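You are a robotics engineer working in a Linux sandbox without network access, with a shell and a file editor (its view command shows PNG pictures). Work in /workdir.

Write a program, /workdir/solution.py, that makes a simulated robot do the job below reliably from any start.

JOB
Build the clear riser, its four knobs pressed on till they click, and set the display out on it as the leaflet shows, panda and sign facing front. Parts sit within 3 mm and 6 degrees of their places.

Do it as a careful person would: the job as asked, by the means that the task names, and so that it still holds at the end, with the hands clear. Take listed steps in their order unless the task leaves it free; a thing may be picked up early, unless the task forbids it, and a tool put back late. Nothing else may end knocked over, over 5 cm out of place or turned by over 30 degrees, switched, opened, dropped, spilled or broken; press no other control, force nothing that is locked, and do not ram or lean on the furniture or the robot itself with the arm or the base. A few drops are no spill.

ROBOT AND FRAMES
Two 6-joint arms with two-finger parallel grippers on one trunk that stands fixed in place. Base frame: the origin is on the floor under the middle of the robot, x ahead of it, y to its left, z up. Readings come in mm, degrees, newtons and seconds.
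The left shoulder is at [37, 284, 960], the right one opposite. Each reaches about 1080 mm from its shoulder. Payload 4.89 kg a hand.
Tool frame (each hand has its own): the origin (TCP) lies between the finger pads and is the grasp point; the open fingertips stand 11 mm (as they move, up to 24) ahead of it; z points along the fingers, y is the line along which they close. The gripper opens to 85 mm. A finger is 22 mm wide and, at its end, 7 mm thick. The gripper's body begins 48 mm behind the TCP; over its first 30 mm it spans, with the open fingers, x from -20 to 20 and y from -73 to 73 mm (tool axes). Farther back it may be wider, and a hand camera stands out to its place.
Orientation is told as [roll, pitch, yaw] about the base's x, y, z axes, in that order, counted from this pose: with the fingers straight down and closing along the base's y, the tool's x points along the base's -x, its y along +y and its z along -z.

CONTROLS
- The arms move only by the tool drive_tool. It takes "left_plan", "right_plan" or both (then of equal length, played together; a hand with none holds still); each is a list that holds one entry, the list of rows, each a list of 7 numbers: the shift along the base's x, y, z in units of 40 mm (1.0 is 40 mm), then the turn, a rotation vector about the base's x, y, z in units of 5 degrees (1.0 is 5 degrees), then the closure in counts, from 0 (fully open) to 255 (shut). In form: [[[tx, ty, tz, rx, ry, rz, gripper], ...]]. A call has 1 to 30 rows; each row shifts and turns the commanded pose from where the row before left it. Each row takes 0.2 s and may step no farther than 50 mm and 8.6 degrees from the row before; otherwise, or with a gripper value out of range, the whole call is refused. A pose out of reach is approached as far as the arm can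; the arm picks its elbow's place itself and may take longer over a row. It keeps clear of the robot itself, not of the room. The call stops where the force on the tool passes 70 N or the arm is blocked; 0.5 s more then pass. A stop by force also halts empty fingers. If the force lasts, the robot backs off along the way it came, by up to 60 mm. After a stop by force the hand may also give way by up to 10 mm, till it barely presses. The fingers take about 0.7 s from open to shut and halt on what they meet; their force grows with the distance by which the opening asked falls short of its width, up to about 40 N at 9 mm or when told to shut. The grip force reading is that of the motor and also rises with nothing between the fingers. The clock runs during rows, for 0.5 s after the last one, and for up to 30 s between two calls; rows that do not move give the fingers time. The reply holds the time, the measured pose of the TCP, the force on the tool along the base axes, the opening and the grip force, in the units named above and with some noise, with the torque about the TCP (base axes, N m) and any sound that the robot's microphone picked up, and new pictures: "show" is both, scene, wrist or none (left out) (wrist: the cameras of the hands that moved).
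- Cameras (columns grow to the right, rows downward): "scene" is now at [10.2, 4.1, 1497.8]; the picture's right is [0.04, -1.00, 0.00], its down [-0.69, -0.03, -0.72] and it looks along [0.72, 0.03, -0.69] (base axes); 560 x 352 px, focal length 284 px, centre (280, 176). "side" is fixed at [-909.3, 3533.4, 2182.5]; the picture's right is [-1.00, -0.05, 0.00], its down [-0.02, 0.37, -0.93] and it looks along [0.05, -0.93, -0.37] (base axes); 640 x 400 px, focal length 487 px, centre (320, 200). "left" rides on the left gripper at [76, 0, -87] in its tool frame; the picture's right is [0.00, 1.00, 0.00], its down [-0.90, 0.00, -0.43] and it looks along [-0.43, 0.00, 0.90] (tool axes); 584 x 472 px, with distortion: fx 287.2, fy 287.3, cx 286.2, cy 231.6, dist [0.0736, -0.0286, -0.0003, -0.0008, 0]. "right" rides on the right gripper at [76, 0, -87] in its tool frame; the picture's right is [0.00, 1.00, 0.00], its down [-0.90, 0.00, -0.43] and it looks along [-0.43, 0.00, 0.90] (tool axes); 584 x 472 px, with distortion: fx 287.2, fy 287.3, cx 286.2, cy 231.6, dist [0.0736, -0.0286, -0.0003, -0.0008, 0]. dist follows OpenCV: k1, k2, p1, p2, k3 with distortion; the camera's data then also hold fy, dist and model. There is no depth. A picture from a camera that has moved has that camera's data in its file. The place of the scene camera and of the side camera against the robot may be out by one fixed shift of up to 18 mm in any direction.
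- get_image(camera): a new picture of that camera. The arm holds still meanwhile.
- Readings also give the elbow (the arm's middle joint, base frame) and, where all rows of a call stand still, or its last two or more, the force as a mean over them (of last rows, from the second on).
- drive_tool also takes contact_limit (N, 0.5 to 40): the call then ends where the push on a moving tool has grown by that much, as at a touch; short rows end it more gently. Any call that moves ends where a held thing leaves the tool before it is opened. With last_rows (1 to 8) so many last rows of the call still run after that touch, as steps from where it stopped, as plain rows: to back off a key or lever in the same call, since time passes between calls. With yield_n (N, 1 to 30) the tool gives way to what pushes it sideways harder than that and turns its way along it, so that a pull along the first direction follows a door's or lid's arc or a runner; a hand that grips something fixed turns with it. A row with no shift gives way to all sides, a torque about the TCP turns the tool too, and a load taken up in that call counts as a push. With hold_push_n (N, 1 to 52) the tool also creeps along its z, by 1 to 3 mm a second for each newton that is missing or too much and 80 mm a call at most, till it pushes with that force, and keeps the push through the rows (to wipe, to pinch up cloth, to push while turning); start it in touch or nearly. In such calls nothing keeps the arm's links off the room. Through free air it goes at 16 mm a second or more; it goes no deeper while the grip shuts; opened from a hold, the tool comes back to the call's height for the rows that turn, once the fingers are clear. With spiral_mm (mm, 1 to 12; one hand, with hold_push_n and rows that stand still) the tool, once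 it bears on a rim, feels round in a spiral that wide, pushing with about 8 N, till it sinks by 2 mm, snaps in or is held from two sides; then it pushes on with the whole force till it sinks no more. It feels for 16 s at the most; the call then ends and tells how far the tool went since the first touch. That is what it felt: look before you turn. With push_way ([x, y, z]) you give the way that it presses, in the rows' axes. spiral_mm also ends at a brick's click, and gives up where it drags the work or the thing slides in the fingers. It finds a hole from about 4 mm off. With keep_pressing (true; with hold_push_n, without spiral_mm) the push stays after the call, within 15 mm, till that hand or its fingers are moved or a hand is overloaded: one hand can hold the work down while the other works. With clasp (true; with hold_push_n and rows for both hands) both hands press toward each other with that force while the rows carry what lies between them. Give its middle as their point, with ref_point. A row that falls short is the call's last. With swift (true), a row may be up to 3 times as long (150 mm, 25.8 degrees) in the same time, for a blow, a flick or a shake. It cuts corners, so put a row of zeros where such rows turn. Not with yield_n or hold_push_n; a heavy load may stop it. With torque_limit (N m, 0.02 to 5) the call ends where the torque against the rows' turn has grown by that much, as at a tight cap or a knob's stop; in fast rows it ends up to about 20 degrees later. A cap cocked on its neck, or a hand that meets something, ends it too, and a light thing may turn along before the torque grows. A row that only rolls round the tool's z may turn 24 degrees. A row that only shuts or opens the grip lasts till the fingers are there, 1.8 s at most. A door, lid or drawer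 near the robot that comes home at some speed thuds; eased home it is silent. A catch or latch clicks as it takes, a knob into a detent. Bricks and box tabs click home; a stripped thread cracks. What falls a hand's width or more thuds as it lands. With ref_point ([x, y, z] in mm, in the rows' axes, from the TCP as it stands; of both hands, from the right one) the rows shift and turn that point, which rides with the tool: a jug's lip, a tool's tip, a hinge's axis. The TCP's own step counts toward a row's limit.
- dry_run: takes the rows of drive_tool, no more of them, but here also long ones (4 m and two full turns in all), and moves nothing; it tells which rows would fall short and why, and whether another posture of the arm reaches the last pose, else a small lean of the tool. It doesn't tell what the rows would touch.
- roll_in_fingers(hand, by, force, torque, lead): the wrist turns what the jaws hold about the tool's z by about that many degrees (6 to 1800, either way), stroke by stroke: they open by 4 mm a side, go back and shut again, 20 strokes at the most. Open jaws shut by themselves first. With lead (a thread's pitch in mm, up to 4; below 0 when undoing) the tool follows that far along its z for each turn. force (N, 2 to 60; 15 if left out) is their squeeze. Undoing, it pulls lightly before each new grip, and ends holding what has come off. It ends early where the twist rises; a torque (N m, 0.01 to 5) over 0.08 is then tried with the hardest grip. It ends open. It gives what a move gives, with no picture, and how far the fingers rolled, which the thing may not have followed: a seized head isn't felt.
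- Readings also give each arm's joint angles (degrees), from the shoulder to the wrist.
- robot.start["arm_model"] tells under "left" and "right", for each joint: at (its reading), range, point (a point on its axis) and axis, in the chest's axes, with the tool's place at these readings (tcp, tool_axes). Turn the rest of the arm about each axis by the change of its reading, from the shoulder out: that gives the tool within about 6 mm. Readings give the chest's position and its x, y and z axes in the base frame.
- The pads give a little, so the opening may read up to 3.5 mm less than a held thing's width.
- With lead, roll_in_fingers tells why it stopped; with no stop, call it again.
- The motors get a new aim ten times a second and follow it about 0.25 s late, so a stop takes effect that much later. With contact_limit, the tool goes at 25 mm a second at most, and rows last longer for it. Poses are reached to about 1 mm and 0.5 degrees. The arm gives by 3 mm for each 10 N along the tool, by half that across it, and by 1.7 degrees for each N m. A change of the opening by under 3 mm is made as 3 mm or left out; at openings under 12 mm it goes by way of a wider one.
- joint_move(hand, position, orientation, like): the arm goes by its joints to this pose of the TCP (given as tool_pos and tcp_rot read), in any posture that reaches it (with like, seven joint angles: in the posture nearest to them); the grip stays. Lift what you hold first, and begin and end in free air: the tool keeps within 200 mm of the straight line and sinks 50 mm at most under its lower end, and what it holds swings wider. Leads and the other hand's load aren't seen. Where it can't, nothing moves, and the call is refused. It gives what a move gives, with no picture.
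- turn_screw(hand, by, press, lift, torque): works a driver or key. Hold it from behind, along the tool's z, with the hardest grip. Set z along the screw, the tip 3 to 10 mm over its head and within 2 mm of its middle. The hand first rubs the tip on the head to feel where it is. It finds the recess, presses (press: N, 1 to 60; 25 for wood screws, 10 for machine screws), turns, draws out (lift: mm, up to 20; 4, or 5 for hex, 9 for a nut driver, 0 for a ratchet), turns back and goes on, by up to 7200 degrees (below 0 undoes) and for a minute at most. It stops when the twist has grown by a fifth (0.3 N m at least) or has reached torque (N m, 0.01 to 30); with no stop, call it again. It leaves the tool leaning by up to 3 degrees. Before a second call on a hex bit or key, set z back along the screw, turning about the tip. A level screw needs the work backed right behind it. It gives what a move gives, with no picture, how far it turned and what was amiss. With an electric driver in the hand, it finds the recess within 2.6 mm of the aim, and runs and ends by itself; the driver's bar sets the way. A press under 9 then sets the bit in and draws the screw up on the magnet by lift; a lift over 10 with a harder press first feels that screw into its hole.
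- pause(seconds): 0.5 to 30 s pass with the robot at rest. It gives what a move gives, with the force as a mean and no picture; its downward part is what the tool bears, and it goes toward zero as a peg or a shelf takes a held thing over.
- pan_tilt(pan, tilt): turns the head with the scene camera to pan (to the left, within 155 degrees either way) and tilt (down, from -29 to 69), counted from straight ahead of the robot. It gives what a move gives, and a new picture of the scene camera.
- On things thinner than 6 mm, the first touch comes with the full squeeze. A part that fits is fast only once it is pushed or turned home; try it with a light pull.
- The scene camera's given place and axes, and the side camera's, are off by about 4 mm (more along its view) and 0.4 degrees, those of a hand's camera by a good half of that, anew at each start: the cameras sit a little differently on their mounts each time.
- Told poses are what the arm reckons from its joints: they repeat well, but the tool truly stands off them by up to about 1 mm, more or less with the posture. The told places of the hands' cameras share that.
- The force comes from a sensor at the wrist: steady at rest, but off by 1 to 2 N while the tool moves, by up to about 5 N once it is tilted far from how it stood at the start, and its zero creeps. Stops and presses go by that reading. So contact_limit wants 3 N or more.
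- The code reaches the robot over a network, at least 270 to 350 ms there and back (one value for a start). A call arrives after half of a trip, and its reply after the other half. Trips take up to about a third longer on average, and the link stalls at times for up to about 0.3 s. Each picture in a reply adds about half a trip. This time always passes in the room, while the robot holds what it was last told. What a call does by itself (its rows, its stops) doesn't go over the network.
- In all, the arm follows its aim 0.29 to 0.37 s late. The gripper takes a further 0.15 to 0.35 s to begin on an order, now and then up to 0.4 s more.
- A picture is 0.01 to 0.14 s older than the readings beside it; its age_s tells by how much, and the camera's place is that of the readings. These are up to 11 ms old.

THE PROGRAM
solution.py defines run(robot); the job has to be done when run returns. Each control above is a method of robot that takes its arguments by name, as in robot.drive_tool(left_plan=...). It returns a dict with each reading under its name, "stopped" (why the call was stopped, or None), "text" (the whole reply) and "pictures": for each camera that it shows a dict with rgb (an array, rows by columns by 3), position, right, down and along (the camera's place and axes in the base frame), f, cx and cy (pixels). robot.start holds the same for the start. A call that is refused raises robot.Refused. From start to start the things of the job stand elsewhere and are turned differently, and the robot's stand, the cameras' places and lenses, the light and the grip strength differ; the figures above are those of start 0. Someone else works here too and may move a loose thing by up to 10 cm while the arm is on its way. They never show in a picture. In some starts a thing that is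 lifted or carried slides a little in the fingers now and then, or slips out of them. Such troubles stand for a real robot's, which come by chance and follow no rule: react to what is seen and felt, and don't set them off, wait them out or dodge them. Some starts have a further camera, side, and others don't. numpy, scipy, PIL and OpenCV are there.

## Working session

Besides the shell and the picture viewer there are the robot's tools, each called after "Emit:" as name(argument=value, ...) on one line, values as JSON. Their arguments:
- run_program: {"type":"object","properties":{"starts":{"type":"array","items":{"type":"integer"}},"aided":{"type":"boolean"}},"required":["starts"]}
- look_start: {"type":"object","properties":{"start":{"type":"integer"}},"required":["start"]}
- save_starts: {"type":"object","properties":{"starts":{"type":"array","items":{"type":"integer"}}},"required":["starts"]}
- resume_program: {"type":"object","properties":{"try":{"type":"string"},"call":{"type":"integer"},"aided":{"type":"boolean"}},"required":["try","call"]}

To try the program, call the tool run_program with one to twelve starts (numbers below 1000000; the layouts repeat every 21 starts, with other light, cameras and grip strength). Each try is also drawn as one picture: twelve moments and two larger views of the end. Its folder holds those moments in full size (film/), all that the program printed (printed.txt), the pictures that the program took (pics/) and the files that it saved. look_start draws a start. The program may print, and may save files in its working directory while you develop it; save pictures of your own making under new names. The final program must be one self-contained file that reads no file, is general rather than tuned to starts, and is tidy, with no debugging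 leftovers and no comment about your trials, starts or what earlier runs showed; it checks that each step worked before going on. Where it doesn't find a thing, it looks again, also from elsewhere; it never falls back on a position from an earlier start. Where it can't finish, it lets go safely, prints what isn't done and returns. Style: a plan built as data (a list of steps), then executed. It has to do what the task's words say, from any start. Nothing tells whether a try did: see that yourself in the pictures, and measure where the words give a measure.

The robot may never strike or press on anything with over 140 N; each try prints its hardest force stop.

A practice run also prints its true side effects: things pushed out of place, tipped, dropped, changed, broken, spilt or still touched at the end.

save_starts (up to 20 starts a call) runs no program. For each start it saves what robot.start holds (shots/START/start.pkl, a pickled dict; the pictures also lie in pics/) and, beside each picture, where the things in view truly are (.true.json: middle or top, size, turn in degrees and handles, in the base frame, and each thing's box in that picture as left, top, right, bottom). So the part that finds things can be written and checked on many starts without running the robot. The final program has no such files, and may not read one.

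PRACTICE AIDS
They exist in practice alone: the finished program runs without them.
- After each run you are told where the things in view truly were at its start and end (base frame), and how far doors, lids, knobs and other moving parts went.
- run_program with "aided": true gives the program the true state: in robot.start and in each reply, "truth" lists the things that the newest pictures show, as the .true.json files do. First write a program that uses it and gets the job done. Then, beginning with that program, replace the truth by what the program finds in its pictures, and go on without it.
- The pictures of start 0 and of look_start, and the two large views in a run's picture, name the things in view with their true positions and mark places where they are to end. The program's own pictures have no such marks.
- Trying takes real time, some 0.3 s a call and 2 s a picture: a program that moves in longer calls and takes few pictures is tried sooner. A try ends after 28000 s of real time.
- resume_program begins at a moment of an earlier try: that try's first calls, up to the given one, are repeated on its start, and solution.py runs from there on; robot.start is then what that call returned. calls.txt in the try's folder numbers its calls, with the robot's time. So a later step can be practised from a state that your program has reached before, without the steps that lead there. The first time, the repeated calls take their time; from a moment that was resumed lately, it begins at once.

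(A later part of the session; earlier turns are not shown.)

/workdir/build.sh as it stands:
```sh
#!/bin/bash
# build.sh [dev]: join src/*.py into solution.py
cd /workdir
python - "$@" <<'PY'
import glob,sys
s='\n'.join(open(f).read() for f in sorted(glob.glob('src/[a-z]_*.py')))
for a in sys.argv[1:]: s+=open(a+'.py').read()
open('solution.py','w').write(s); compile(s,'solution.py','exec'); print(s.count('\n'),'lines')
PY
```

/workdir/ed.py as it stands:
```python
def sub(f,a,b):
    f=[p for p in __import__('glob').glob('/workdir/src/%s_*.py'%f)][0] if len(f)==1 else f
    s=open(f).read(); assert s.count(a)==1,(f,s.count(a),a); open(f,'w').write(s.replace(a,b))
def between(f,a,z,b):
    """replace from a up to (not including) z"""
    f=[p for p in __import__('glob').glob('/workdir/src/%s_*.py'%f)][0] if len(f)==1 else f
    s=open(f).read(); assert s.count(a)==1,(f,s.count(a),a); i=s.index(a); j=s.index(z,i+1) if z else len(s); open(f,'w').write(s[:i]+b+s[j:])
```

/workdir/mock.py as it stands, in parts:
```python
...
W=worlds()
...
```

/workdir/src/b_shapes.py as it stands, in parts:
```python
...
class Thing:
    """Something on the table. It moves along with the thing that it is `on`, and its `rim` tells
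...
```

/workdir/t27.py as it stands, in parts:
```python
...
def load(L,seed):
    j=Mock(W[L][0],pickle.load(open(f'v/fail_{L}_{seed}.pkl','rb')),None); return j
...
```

View /workdir/v/a.png

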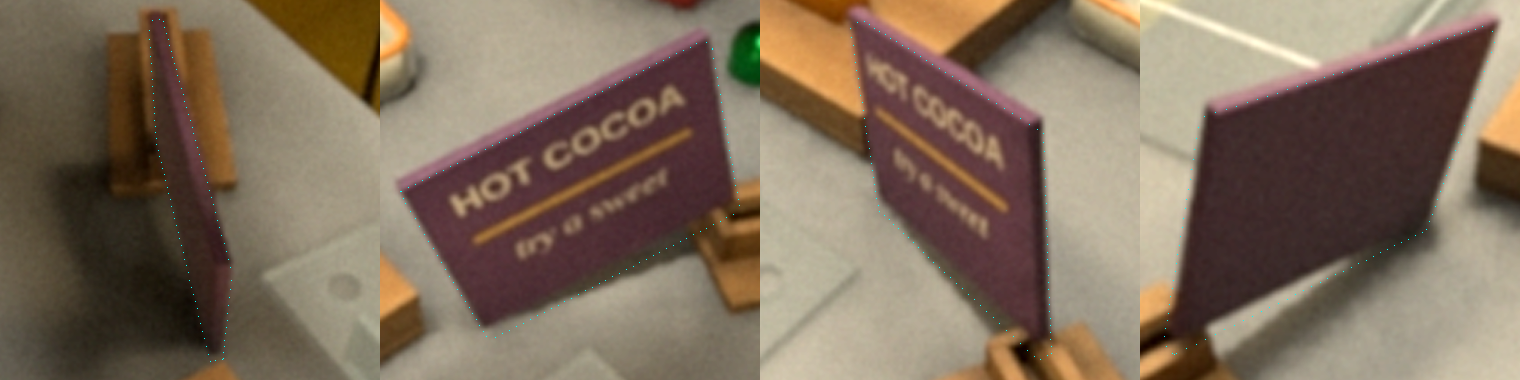

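```bash
cd /workdir && cat mock.py
```

```text
"""mock.py first last [shuffle]: planning-only run of the whole job on surveyed layouts"""
from tv import *
import io,contextlib
def worlds():
    W={L:(None,ks) for L,(tab,ks) in pickle.load(open('worlds.pkl','rb')).items()}
    for d in sorted(glob.glob('runs/01[5-9]_start*')+glob.glob('runs/02*_start*')):
        f=glob.glob(d+'/p023_*.pkl')
        if not f: continue
        s=pickle.load(open(f[0],'rb')); W[int(d.split('start')[1])%21]=(s['sides'],[(t[0],t[1]) for t in s['things'][:19]])
    sides=W[1][0]
    return {L:(w[0] if w[0] is not None else sides,w[1]) for L,w in sorted(W.items())}
class H:
    def __init__(s,side): s.side=side; s.held=None; s.tool=frame()
    def go(s,poses,stride=0): s.tool=poses[-1]; s.held.pose=s.tool@inverse(s.grasp)
class Mock(Job):
    def __init__(s,sides,ks,rng):
        s.scene=Scene(); s.scene.sides=sides; s.scene.things=[Thing(k,p) for k,p in ks]; s.placed={}; s.clicked=set(); s.hands={1:H(1),-1:H(-1)}; s.log=[]; s.rng=rng; s.victim=None; s.n=0
    def use(s,side): return s.hands[side]
    def measure(s,*a): return []
    def see(s,*a): pass
    def view_from(s,*a): pass
    def release(s,h): h.held=None
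    def take(s,t,m):
        if t is s.victim:
            s.victim=None
            if shove(s.scene,t,s.rng,60,90): s.log.append('moved %s'%t.kind); raise Setback('moved')
        if m.cost>22: s.log.append('%s c%.0f'%(t.kind,m.cost))
        h=s.hands[m.side]; h.held,h.grasp=t,m.grasp
        if t.on and t.on.kind=='sign in holder': t.on.kind='holder'
        t.attach(None); t.rim=0; return h
    def carry(s,t,m,seat):
        h=s.take(t,m); h.held=None; s.n+=1
        if seat.base is None: s.log.append('%s %s>%s'%(t.kind,t.pose[:2,3].round().astype(int),seat.pose[:2,3].round().astype(int)))
        Seat(seat.base,seat.place@m.spin,seat.rim).receive(t)
    def press_knob(s,place):
        k=s.placed['knob',place]; r=Relief(s.scene.without(k))
        if not choose_move(k,k.pose,r,r,[KNOB_TOP]): raise Failure('knob top')
def fits(sc,t,gap):
    R=Relief(sc.without(*sc.riders(t))); p=apply(t.pose,thing_skin(t.shape)[:,:3]); c=R.cells(p)
    r=min(length(place_of(t.pose)[:2]-(37,s*284)) for s in (1,-1))
    return (R.heights[gap//2,c[:,0],c[:,1]]==0).all() and sc.inland(p).min()>25 and r<1075
def shove(sc,t,rng,a,b,gap=20):
    p=t.pose
    for _ in range(30):
        ang=rng.random()*6.283; d=rng.uniform(a,b); t.pose=frame((d*np.cos(ang),d*np.sin(ang),0))@p@about(Z,rng.uniform(-180,180)*(a==0))
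        if fits(sc,t,gap): return True
    t.pose=p
def play(L,seed):
    rng=np.random.default_rng(seed*100+L); j=Mock(*W[L],rng); j.list_parts()
    small=[t for t in j.scene.things if t.loose or t.kind=='sign in holder']
    if seed:
        for t in small: shove(j.scene,t,rng,0,70,28)
        j.victim=rng.choice([t for t in small if t.loose])
    t0=time.time(); res='ok'
    for st in PLAN[5:-2]:
        try:
            with contextlib.redirect_stdout(io.StringIO()): j.attempt(st)
        except Failure as f: res='FAIL %s: %s'%(st.title,f); pickle.dump([(t.kind,t.pose) for t in j.scene.things],open(f'v/fail_{L}_{seed}.pkl','wb')); break
    print(L,seed,res,j.n,'; '.join(j.log),'%.0fs'%(time.time()-t0),flush=True); return j
W=worlds()
PLAN=[Step(s.title,Mock.press_knob,s.details) if s.action is Job.press_knob else s for s in PLAN]
if __name__=='__main__':
    for seed in range(int(sys.argv[1]),int(sys.argv[2])+1):
        for L in (map(int,sys.argv[3:]) if sys.argv[3:] else W): play(L,seed)
```

```bash
cd /workdir && sed -i 's/^PLAN=\[Step(s.title,Mock.press_knob,s.details) if s.action is Job.press_knob else s for s in PLAN\]/PLAN=[Step(s.title,getattr(Mock,s.action.__name__),s.details) for s in PLAN]/; s/if m.cost>22: s.log/if m.cost>22 or t.kind in ("panda","truffle") and m.cost>12: s.log/' mock.py && (OMP_NUM_THREADS=1 python mock.py 0 0 0 1 2 3 4 5 6 7 8 9 > v/m1.txt 2>&1 & OMP_NUM_THREADS=1 python mock.py 0 0 10 11 12 13 14 15 16 17 18 19 > v/m2.txt 2>&1; wait); cat v/m1.txt v/m2.txt | cut -c1-330
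```

```text
Traceback (most recent call last):
  File "/workdir/mock.py", line 64, in <module>
    for L in (map(int,sys.argv[3:]) if sys.argv[3:] else W): play(L,seed)
                                                             ~~~~^^^^^^^^
  File "/workdir/mock.py", line 49, in play
    rng=np.random.default_rng(seed*100+L); j=Mock(*W[L],rng); j.list_parts()
                                                              ~~~~~~~~~~~~^^
  File "/workdir/src/g_job.py", line 79, in list_parts
    rack, holder = self.scene.one("rack"), self.scene.one("sign in holder")
                                           ~~~~~~~~~~~~~~^^^^^^^^^^^^^^^^^^
  File "/workdir/src/f_scene.py", line 19, in one
    return self.all(kind)[0]
           ~~~~~~~~~~~~~~^^^
IndexError: list index out of range
10 0 ok 20  27s
11 0 ok 20  25s
12 0 ok 20  25s
13 0 ok 22 truffle [ 600 -108]>[ 720 -200]; blue tin [804 201]>[810 270] 28s
14 0 ok 20  23s
15 0 ok 21 red tub c25; red tub [1012 -218]>[750 370] 27s
16 0 ok 21 blue tin [787 121]>[650 300] 29s
17 0 ok 21 green tub [1037  -64]>[ 850 -390] 39s
18 0 ok 22 green tub [883 -72]>[ 950 -260]; blue tin [865 252]>[780 350] 28s
19 0 ok 20  24s
```

```bash
cd /workdir && python - <<'E'
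from ed import *
sub('mock.py',"""        s=pickle.load(open(f[0],'rb')); W[""","""        s=pickle.load(open(f[0],'rb'))
        if not any(t[0]=='sign in holder' for t in s['things']) or 'calib' not in s['step'] and 'slide' not in s['step'] and 'draw' not in s['step']: continue
        W[""")
E
(OMP_NUM_THREADS=1 python mock.py 0 0 0 1 2 3 4 > v/m1.txt 2>&1 & OMP_NUM_THREADS=1 python mock.py 0 0 5 6 7 8 9 > v/m2.txt 2>&1; wait); cat v/m1.txt v/m2.txt | cut -c1-330
```

```text
0 0 ok 20  31s
1 0 ok 20  28s
2 0 ok 21 red tub [1130 -288]>[780 280] 29s
3 0 ok 20  28s
4 0 ok 20  28s
5 0 ok 20  29s
6 0 ok 20  29s
7 0 ok 20  26s
8 0 ok 20  29s
9 0 ok 20  29s
```

```bash
cd /workdir
python rs.py 025_start79 108
```

```text
2120 lines
resume at call 428 set the dish on its mark
```

Emit:
resume_program(try="025_start79", call=428, aided=true)

```text
start 79: the program ran to its end; ended at 1312 s after 56 calls; force stops 0; side effects: none; picture: runs/028_start79/film.png
truly, at the start (base frame, mm): riser plinth middle [998.0, -78.0, 756.0], turned 3.0 degrees; riser post middle [937.0, 489.0, 801.0], turned -101.0 degrees; riser post middle [928.0, 442.0, 801.0], turned -101.0 degrees; riser post middle [918.0, 395.0, 801.0], turned -101.0 degrees; riser post middle [909.0, 347.0, 801.0], turned -101.0 degrees; clear riser deck middle [682.0, 28.0, 755.0], turned -90.0 degrees; small cocoa tub middle [990.0, -247.0, 784.0], turned -21.0 degrees; small cocoa tub middle [774.0, -451.0, 784.0], turned -56.0 degrees; panda ornament middle [877.0, -475.0, 780.0], turned -95.0 degrees; oblong sweet dish middle [1001.0, -384.0, 750.0], turned 140.0 degrees; foil truffle middle [733.0, -341.0, 750.0], turned 19.0 degrees; foil truffle middle [851.0, -223.0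, 750.0], turned 99.0 degrees; foil truffle middle [873.0, -291.0, 750.0], turned -133.0 degrees; roast sample tin middle [716.0, 413.0, 771.0], turned 134.0 degrees; roast sample tin middle [749.0, 311.0, 771.0], turned 110.0 degrees; roast sample tin middle [787.0, 120.0, 771.0], turned 122.0 degrees
truly, at the end (base frame, mm): riser plinth middle [808.0, 14.0, 756.0], turned -87.0 degrees; riser post middle [812.0, -148.0, 803.0], turned -142.0 degrees; riser post middle [797.0, 177.0, 803.0], turned -117.0 degrees; riser post middle [888.0, -145.0, 803.0], turned -148.0 degrees; riser post middle [873.0, 180.0, 803.0], turned -117.0 degrees; clear riser deck middle [842.0, 15.0, 860.0], turned -87.0 degrees; small cocoa tub middle [834.0, 128.0, 894.0], turned -87.0 degrees; small cocoa tub middle [837.0, 58.0, 894.0], turned -87.0 degrees; panda ornament middle [841.0, -13.0, 890.0], turned -88.0 degrees; oblong sweet dish middle [844.0, -87.0, 860.0], turned 93.0 degrees; foil truffle middle [845.0, -87.0, 864.0], turned 101.0 degrees; foil truffle middle [814.0, -89.0, 864.0], turned -131.0 degrees; roast sample tin middle [743.0, 137.0, 777.0], turned 122.0 degrees; roast sample tin middle [746.0, 68.0, 777.0], turned 97.0 degrees; roast sample tin middle [749.0, -3.0, 777.0], turned 94.0 degrees; cocoa sign middle [752.0, -97.0, 790.0], turned -87.0 degrees
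0 setbacks; ['done']
```

```bash
cd /workdir && cut -c1-200 runs/028_start79/log.txt | grep -v "look p" | head -100
```

```text
1174.4 STEP set the dish on its mark call 1
1174.4 STEP set the panda on its mark call 1
1174.4   plan panda upright [ 876.4 -474.2  740. ] -> [840.8 -12.  850. ] R c1.5 w42 o58 | lean 10 roll -71 spare 129 | lean 10 roll -45 spare 63 1.8s
1180.4   #2 r 15 d [  32.2 -388.2  -49.9] g 83  -> [875.7, -475.2, 865.2] F [0.3, -0.2, 0.0] w 57.6 0.0 
1180.4   confirm panda True n 189 share 0.65 like 0.64 [ 877.6 -474.2  740. ] -95.0 err [ 0.6  0.8 -0.5] yaw -0.0 tilt 0.0/0
1182.9   #4 r 2 d [1.5 0.4 0. ] g 83  -> [877.7, -474.1, 865.6] F [0.2, -0.3, 0.3] w 57.6 0.1 
1187.3   #5 r 17 d [ -0.5  -0.7 -77.7] g 83 {'contact_limit': 6} -> [877.4, -474.6, 786.9] F [-0.4, 0.2, 0.2] w 57.6 0.0 
1189.5   #6 r 4 d [0. 0. 0.] g 164  -> [877.4, -474.6, 787.1] F [0.0, 0.0, 0.6] w 41.6 30.2 
1196.7   #7 r 30 d [-30.7 385.2 182.1] g 164  -> [847.1, -89.5, 969.2] F [0.2, -0.8, -0.6] w 41.6 30.4 
1199.0   #8 r 7 d [-6.1 77.   0.3] g 164  -> [841.6, -12.6, 969.1] F [0.2, -0.3, -0.4] w 41.6 29.8 
1199.0   confirm plinth True n 362 share 0.50 like 0.22 [807.2  14.6 740. ] -87.4 err [-0.9  0.6  0. ] yaw -0.4 tilt 0.0/0
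1201.2   #10 r 2 d [-1.2  0.1  0. ] g 164  -> [839.9, -12.3, 969.5] F [0.6, -0.1, -1.1] w 41.6 29.4 
1206.6   #11 r 21 d [  0.5  -0.2 -74.4] g 164 {'contact_limit': 4} -> [840.3, -12.3, 897.2] F [0.3, 0.2, 0.5] w 41.6 29.9 stopped in row 21: TOUCH
1208.8   #12 r 4 d [0. 0. 0.] g 110  -> [840.3, -12.3, 897.2] F [0.2, 0.2, 0.0] w 48.1 0.0 
1210.9   #13 r 5 d [ 0.   0.  82.4] g 110  -> [839.8, -12.3, 979.5] F [0.5, 0.5, 0.0] w 48.1 0.0 
1210.9   confirm plinth True n 326 share 0.51 like 0.28 [807.3  14.8 740. ] -87.4 err [-0.8  0.8  0. ] yaw -0.4 tilt 0.0/0
1210.9   confirm panda True n 201 share 0.70 like 0.64 [840.8 -12.1 850. ] -88.3 err [-0.2  0.9 -0.5] yaw -0.3 tilt 0.0/0
1210.9 STEP lay truffle 1 in the dish call 14
1210.9   plan truffle upright [ 850.1 -221.8  740. ] -> [844.3 -87.  854. ] R c2.4 w21 o36 | lean 10 roll -88 spare 122 | lean 10 roll -82 spare 73 0.5s
1215.7   #15 r 10 d [  10.3 -210.6  -74.5] g 146  -> [850.8, -222.9, 904.7] F [0.0, 0.1, -0.2] w 35.9 0.1 
1215.7   confirm truffle True n 49 share 0.94 like 0.75 [ 850.4 -222.2  740. ] 0.0 err [-0.6  0.8 -0.3] yaw 0.0 tilt 0.0/0
1217.7   #17 r 2 d [-0.4 -0.4  0. ] g 146  -> [850.0, -223.2, 904.8] F [-0.5, 0.2, -0.2] w 35.9 0.1 
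1224.5   #18 r 29 d [   0.4   -0.1 -136. ] g 146 {'contact_limit': 6} -> [850.2, -222.9, 767.7] F [0.2, -0.6, 0.8] w 35.9 0.1 
1227.1   #19 r 4 d [0. 0. 0.] g 198  -> [850.2, -222.9, 767.7] F [0.2, -0.6, 0.4] w 21.7 16.9 
1231.8   #20 r 18 d [ -5.9 135.2 150.7] g 198  -> [844.6, -88.2, 919.0] F [0.0, -0.2, -0.6] w 21.7 17.2 
1231.8   confirm plinth True n 316 share 0.52 like 0.35 [807.3  15.2 740. ] -87.4 err [-0.8  1.2  0. ] yaw -0.4 tilt 0.0/0
1231.8   confirm dish True n 51 share 0.53 like 0.82 [843.6 -86.1 850. ] 92.7 err [-0.4  0.9  0. ] yaw -0.3 tilt 0.0/0
1234.0   #22 r 2 d [-0.9  1.3  0. ] g 198  -> [843.3, -87.1, 918.8] F [0.2, -0.4, -0.4] w 21.7 17.9 
1237.8   #23 r 14 d [  0.4   0.2 -39.1] g 198 {'contact_limit': 4} -> [844.3, -86.8, 881.9] F [-0.3, -0.1, 3.0] w 21.7 17.1 
1239.9   #24 r 4 d [0. 0. 0.] g 169  -> [844.6, -86.9, 879.8] F [0.3, 0.1, -0.4] w 28.3 0.1 
1241.8   #25 r 4 d [ 0.   0.  44.2] g 169  -> [844.2, -86.9, 924.0] F [0.2, -0.3, -0.6] w 28.3 0.0 
1241.8   confirm plinth True n 335 share 0.54 like 0.34 [807.4  15.2 740. ] -87.4 err [-0.7  1.2  0. ] yaw -0.4 tilt 0.0/0
1241.8   confirm dish True n 62 share 0.54 like 0.80 [843.3 -85.9 850. ] 92.7 err [-0.7  1.1  0. ] yaw -0.3 tilt 0.0/0
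1241.8   confirm truffle True n 58 share 0.72 like 0.77 [844.4 -85.8 854. ] 2.7 err [-0.6  1.2 -0.3] yaw 0.0 tilt 0.0/0
1241.8 STEP lay truffle 2 in the dish call 26
1241.8   plan truffle upright [ 872.2 -289.7  740. ] -> [814.4 -87.3 854. ] R c4.3 w21 o36 | lean 0 roll -0 spare 104 | lean 0 roll 12 spare 85 0.3s
1247.9   #27 r 18 d [  28.  -202.8 -115.4] g 146  -> [872.4, -289.8, 808.5] F [0.1, -0.4, 0.0] w 36.5 0.0 
1247.9   confirm truffle True n 50 share 0.67 like 0.72 [ 872.9 -290.3  740. ] 0.0 err [-0.1  0.7 -0.3] yaw -0.0 tilt 0.0/0
1249.9   #29 r 2 d [ 0.5 -0.5  0. ] g 146  -> [873.4, -289.8, 808.8] F [0.1, -0.4, -0.1] w 36.5 0.1 
1252.9   #30 r 10 d [ -0.5  -0.5 -41.5] g 146 {'contact_limit': 6} -> [872.0, -291.0, 766.7] F [0.2, -0.3, -0.4] w 36.5 0.1 
1255.3   #31 r 4 d [0. 0. 0.] g 198  -> [872.0, -291.0, 766.8] F [0.0, -0.1, -0.3] w 21.3 16.6 
1260.2   #32 r 19 d [-58.6 203.7 154.7] g 198  -> [813.5, -87.5, 921.4] F [0.2, -0.6, -1.2] w 21.3 17.1 
1260.2   confirm plinth True n 497 share 0.59 like 0.50 [807.3  15.1 740. ] -87.4 err [-0.8  1.1  0. ] yaw -0.4 tilt 0.0/0
1260.2   confirm dish True n 66 share 0.81 like 0.96 [843.5 -86.1 850. ] 92.7 err [-0.5  0.9  0. ] yaw -0.3 tilt 0.0/0
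1262.5   #34 r 2 d [0.1 0.  0. ] g 198  -> [813.6, -87.4, 921.5] F [0.3, -0.7, -1.0] w 21.3 17.1 
1265.8   #35 r 12 d [ -0.   -0.1 -33.2] g 198 {'contact_limit': 4} -> [813.7, -87.3, 889.1] F [-0.1, -0.6, -0.6] w 21.3 16.6 
1268.0   #36 r 4 d [0. 0. 0.] g 170  -> [813.7, -87.3, 889.1] F [0.0, -0.3, -0.4] w 28.3 0.0 
1270.0   #37 r 4 d [ 0.   0.  39.2] g 170  -> [813.6, -87.4, 927.6] F [0.3, -0.1, -1.0] w 28.3 0.1 
1270.0   confirm plinth True n 510 share 0.62 like 0.55 [807.3  15.  740. ] -87.4 err [-0.8  1.   0. ] yaw -0.4 tilt 0.0/0
1270.0   confirm dish True n 57 share 0.68 like 0.93 [843.6 -86.2 850. ] 92.7 err [-0.4  0.8  0. ] yaw -0.3 tilt 0.0/0
1270.0   confirm truffle True n 38 share 0.53 like 0.79 [816.4 -87.3 854. ] 2.7 err [ 2.4  1.7 -0.3] yaw -0.0 tilt 0.0/0
1270.0 STEP lay truffle 3 in the dish call 38
1270.0   plan truffle upright [ 732.6 -339.8  740. ] -> [872.6 -84.8 854. ] R c4.3 w21 o36 | lean 0 roll 10 spare 251 | lean 0 roll 11 spare 31 0.3s
1274.9   #39 r 11 d [ -81.  -252.4 -119.2] g 146  -> [732.1, -339.8, 809.0] F [0.8, -0.1, -0.6] w 36.5 0.0 
1274.9   confirm truffle True n 42 share 0.56 like 0.67 [ 733.2 -339.7  740. ] 0.0 err [ 0.2  1.3 -0.3] yaw -0.0 tilt 0.0/0
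1276.9   #41 r 2 d [1.1 0.1 0. ] g 146  -> [733.1, -339.6, 809.1] F [0.5, 0.3, -0.6] w 36.5 0.0 
1279.9   #42 r 10 d [  0.1  -0.1 -41.8] g 146 {'contact_limit': 6} -> [733.6, -339.8, 767.7] F [-0.4, -0.1, -0.3] w 36.5 0.0 
1282.3   #43 r 4 d [0. 0. 0.] g 198  -> [733.7, -339.8, 767.8] F [-0.2, -0.3, -0.3] w 21.7 17.6 
1288.7   #44 r 27 d [139.4 255.  154.5] g 198  -> [872.0, -85.4, 923.0] F [-0.1, -0.3, -0.6] w 21.7 18.0 
1288.7   confirm plinth True n 195 share 0.40 like 0.17 [807.1  15.7 740. ] -87.4 err [-1.   1.6  0. ] yaw -0.4 tilt 0.0/0
1288.7   confirm dish True n 82 share 0.67 like 0.96 [843.6 -85.8 850. ] 92.7 err [-0.4  1.2  0. ] yaw -0.3 tilt 0.0/0
1290.9   #46 r 2 d [1. 1. 0.] g 198  -> [873.2, -84.4, 922.7] F [0.3, -0.4, -0.3] w 21.7 17.4 
1294.3   #47 r 12 d [ -0.2   0.  -33.4] g 198 {'contact_limit': 4} -> [873.0, -84.0, 889.0] F [0.4, 0.0, -0.6] w 21.3 17.6 
1296.5   #48 r 4 d [0. 0. 0.] g 170  -> [873.0, -84.5, 889.2] F [0.2, 0.3, -0.7] w 28.3 0.0 
1298.4   #49 r 4 d [ 0.   0.  38.4] g 170  -> [873.2, -84.4, 927.4] F [0.3, 0.3, -0.8] w 28.3 0.0 
1298.4   confirm plinth True n 212 share 0.45 like 0.17 [807.   15.8 740. ] -87.4 err [-1.1  1.8  0. ] yaw -0.4 tilt 0.0/0
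1298.4   confirm dish True n 81 share 0.60 like 0.99 [843.6 -85.8 850. ] 92.7 err [-0.4  1.2  0. ] yaw -0.3 tilt 0.0/0
1298.4   confirm truffle True n 59 share 0.80 like 0.67 [872.5 -85.  854. ] 17.7 err [-0.5  0.  -0.3] yaw -0.0 tilt 0.0/0
1298.4 STEP look the display over call 50
1302.4   #51 r 11 d [-102.8  194.4   89.5] g 170  -> [770.3, 110.0, 1017.1] F [0.1, -0.2, -0.4] w 28.3 0.0 
1305.5   #53 r 8 d [  43.5 -201.7   -0.2] g 170  -> [813.8, -91.2, 1016.7] F [0.1, 0.2, -0.4] w 28.3 0.1 
1305.5   confirm plinth True n 1048 share 0.62 like 0.52 [806.9  15.3 740. ] -87.4 err [-1.2  1.3  0. ] yaw -0.4 tilt 0.0/0
1305.5   confirm red tub True n 217 share 0.86 like 0.69 [835.8  58.9 850. ] 93.1 err [-1.2  0.9 -0. ] yaw 0.1 tilt 0.0/0
1305.5   confirm green tub True n 149 share 0.85 like 0.54 [832.5 128.9 850. ] -87.7 err [-1.5  0.9 -0. ] yaw -0.7 tilt 0.0/0
1305.5   confirm panda True n 270 share 0.67 like 0.65 [840.7 -12.2 850. ] -88.0 err [-0.3  0.8 -0.5] yaw 0.0 tilt 0.0/0
1305.5   confirm dish True n 168 share 0.93 like 0.97 [843.3 -86.  850. ] 93.0 err [-0.7  1.   0. ] yaw 0.0 tilt 0.0/0
1305.5   confirm truffle True n 43 share 0.65 like 0.73 [871.6 -84.3 854. ] 18.0 err [-1.4  0.7 -0.3] yaw -0.0 tilt 0.0/0
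1305.5   confirm truffle True n 66 share 0.80 like 0.72 [844.3 -85.5 854. ] 3.0 err [-0.7  1.5 -0.3] yaw 0.0 tilt 0.0/0
1305.5   confirm truffle True n 67 share 0.74 like 0.71 [813.1 -86.8 854. ] 3.0 err [-0.9  2.2 -0.3] yaw -0.0 tilt 0.0/0
1305.5 STEP move the hands clear call 54
1310.9   #55 r 15 d [-183.8 -428.8   43.3] g 170  -> [629.8, -520.5, 1060.3] F [0.9, 0.0, -0.6] w 28.3 0.1 
1310.9 PRINT done
1310.9 END cpu 10 calls 55 pics 14
1310.9 PRINT GRADE knob unseen; knob unseen; knob unseen; knob unseen; sign unseen
```

```bash
cd /workdir && rm -rf src_028 && cp -r src src_028 && ./build.sh dev && df -h /workdir | tail -1 && du -sh runs
```

```text
2120 lines
/dev/vda        252G  9.8G   72G  12% /
8.2G	runs
```

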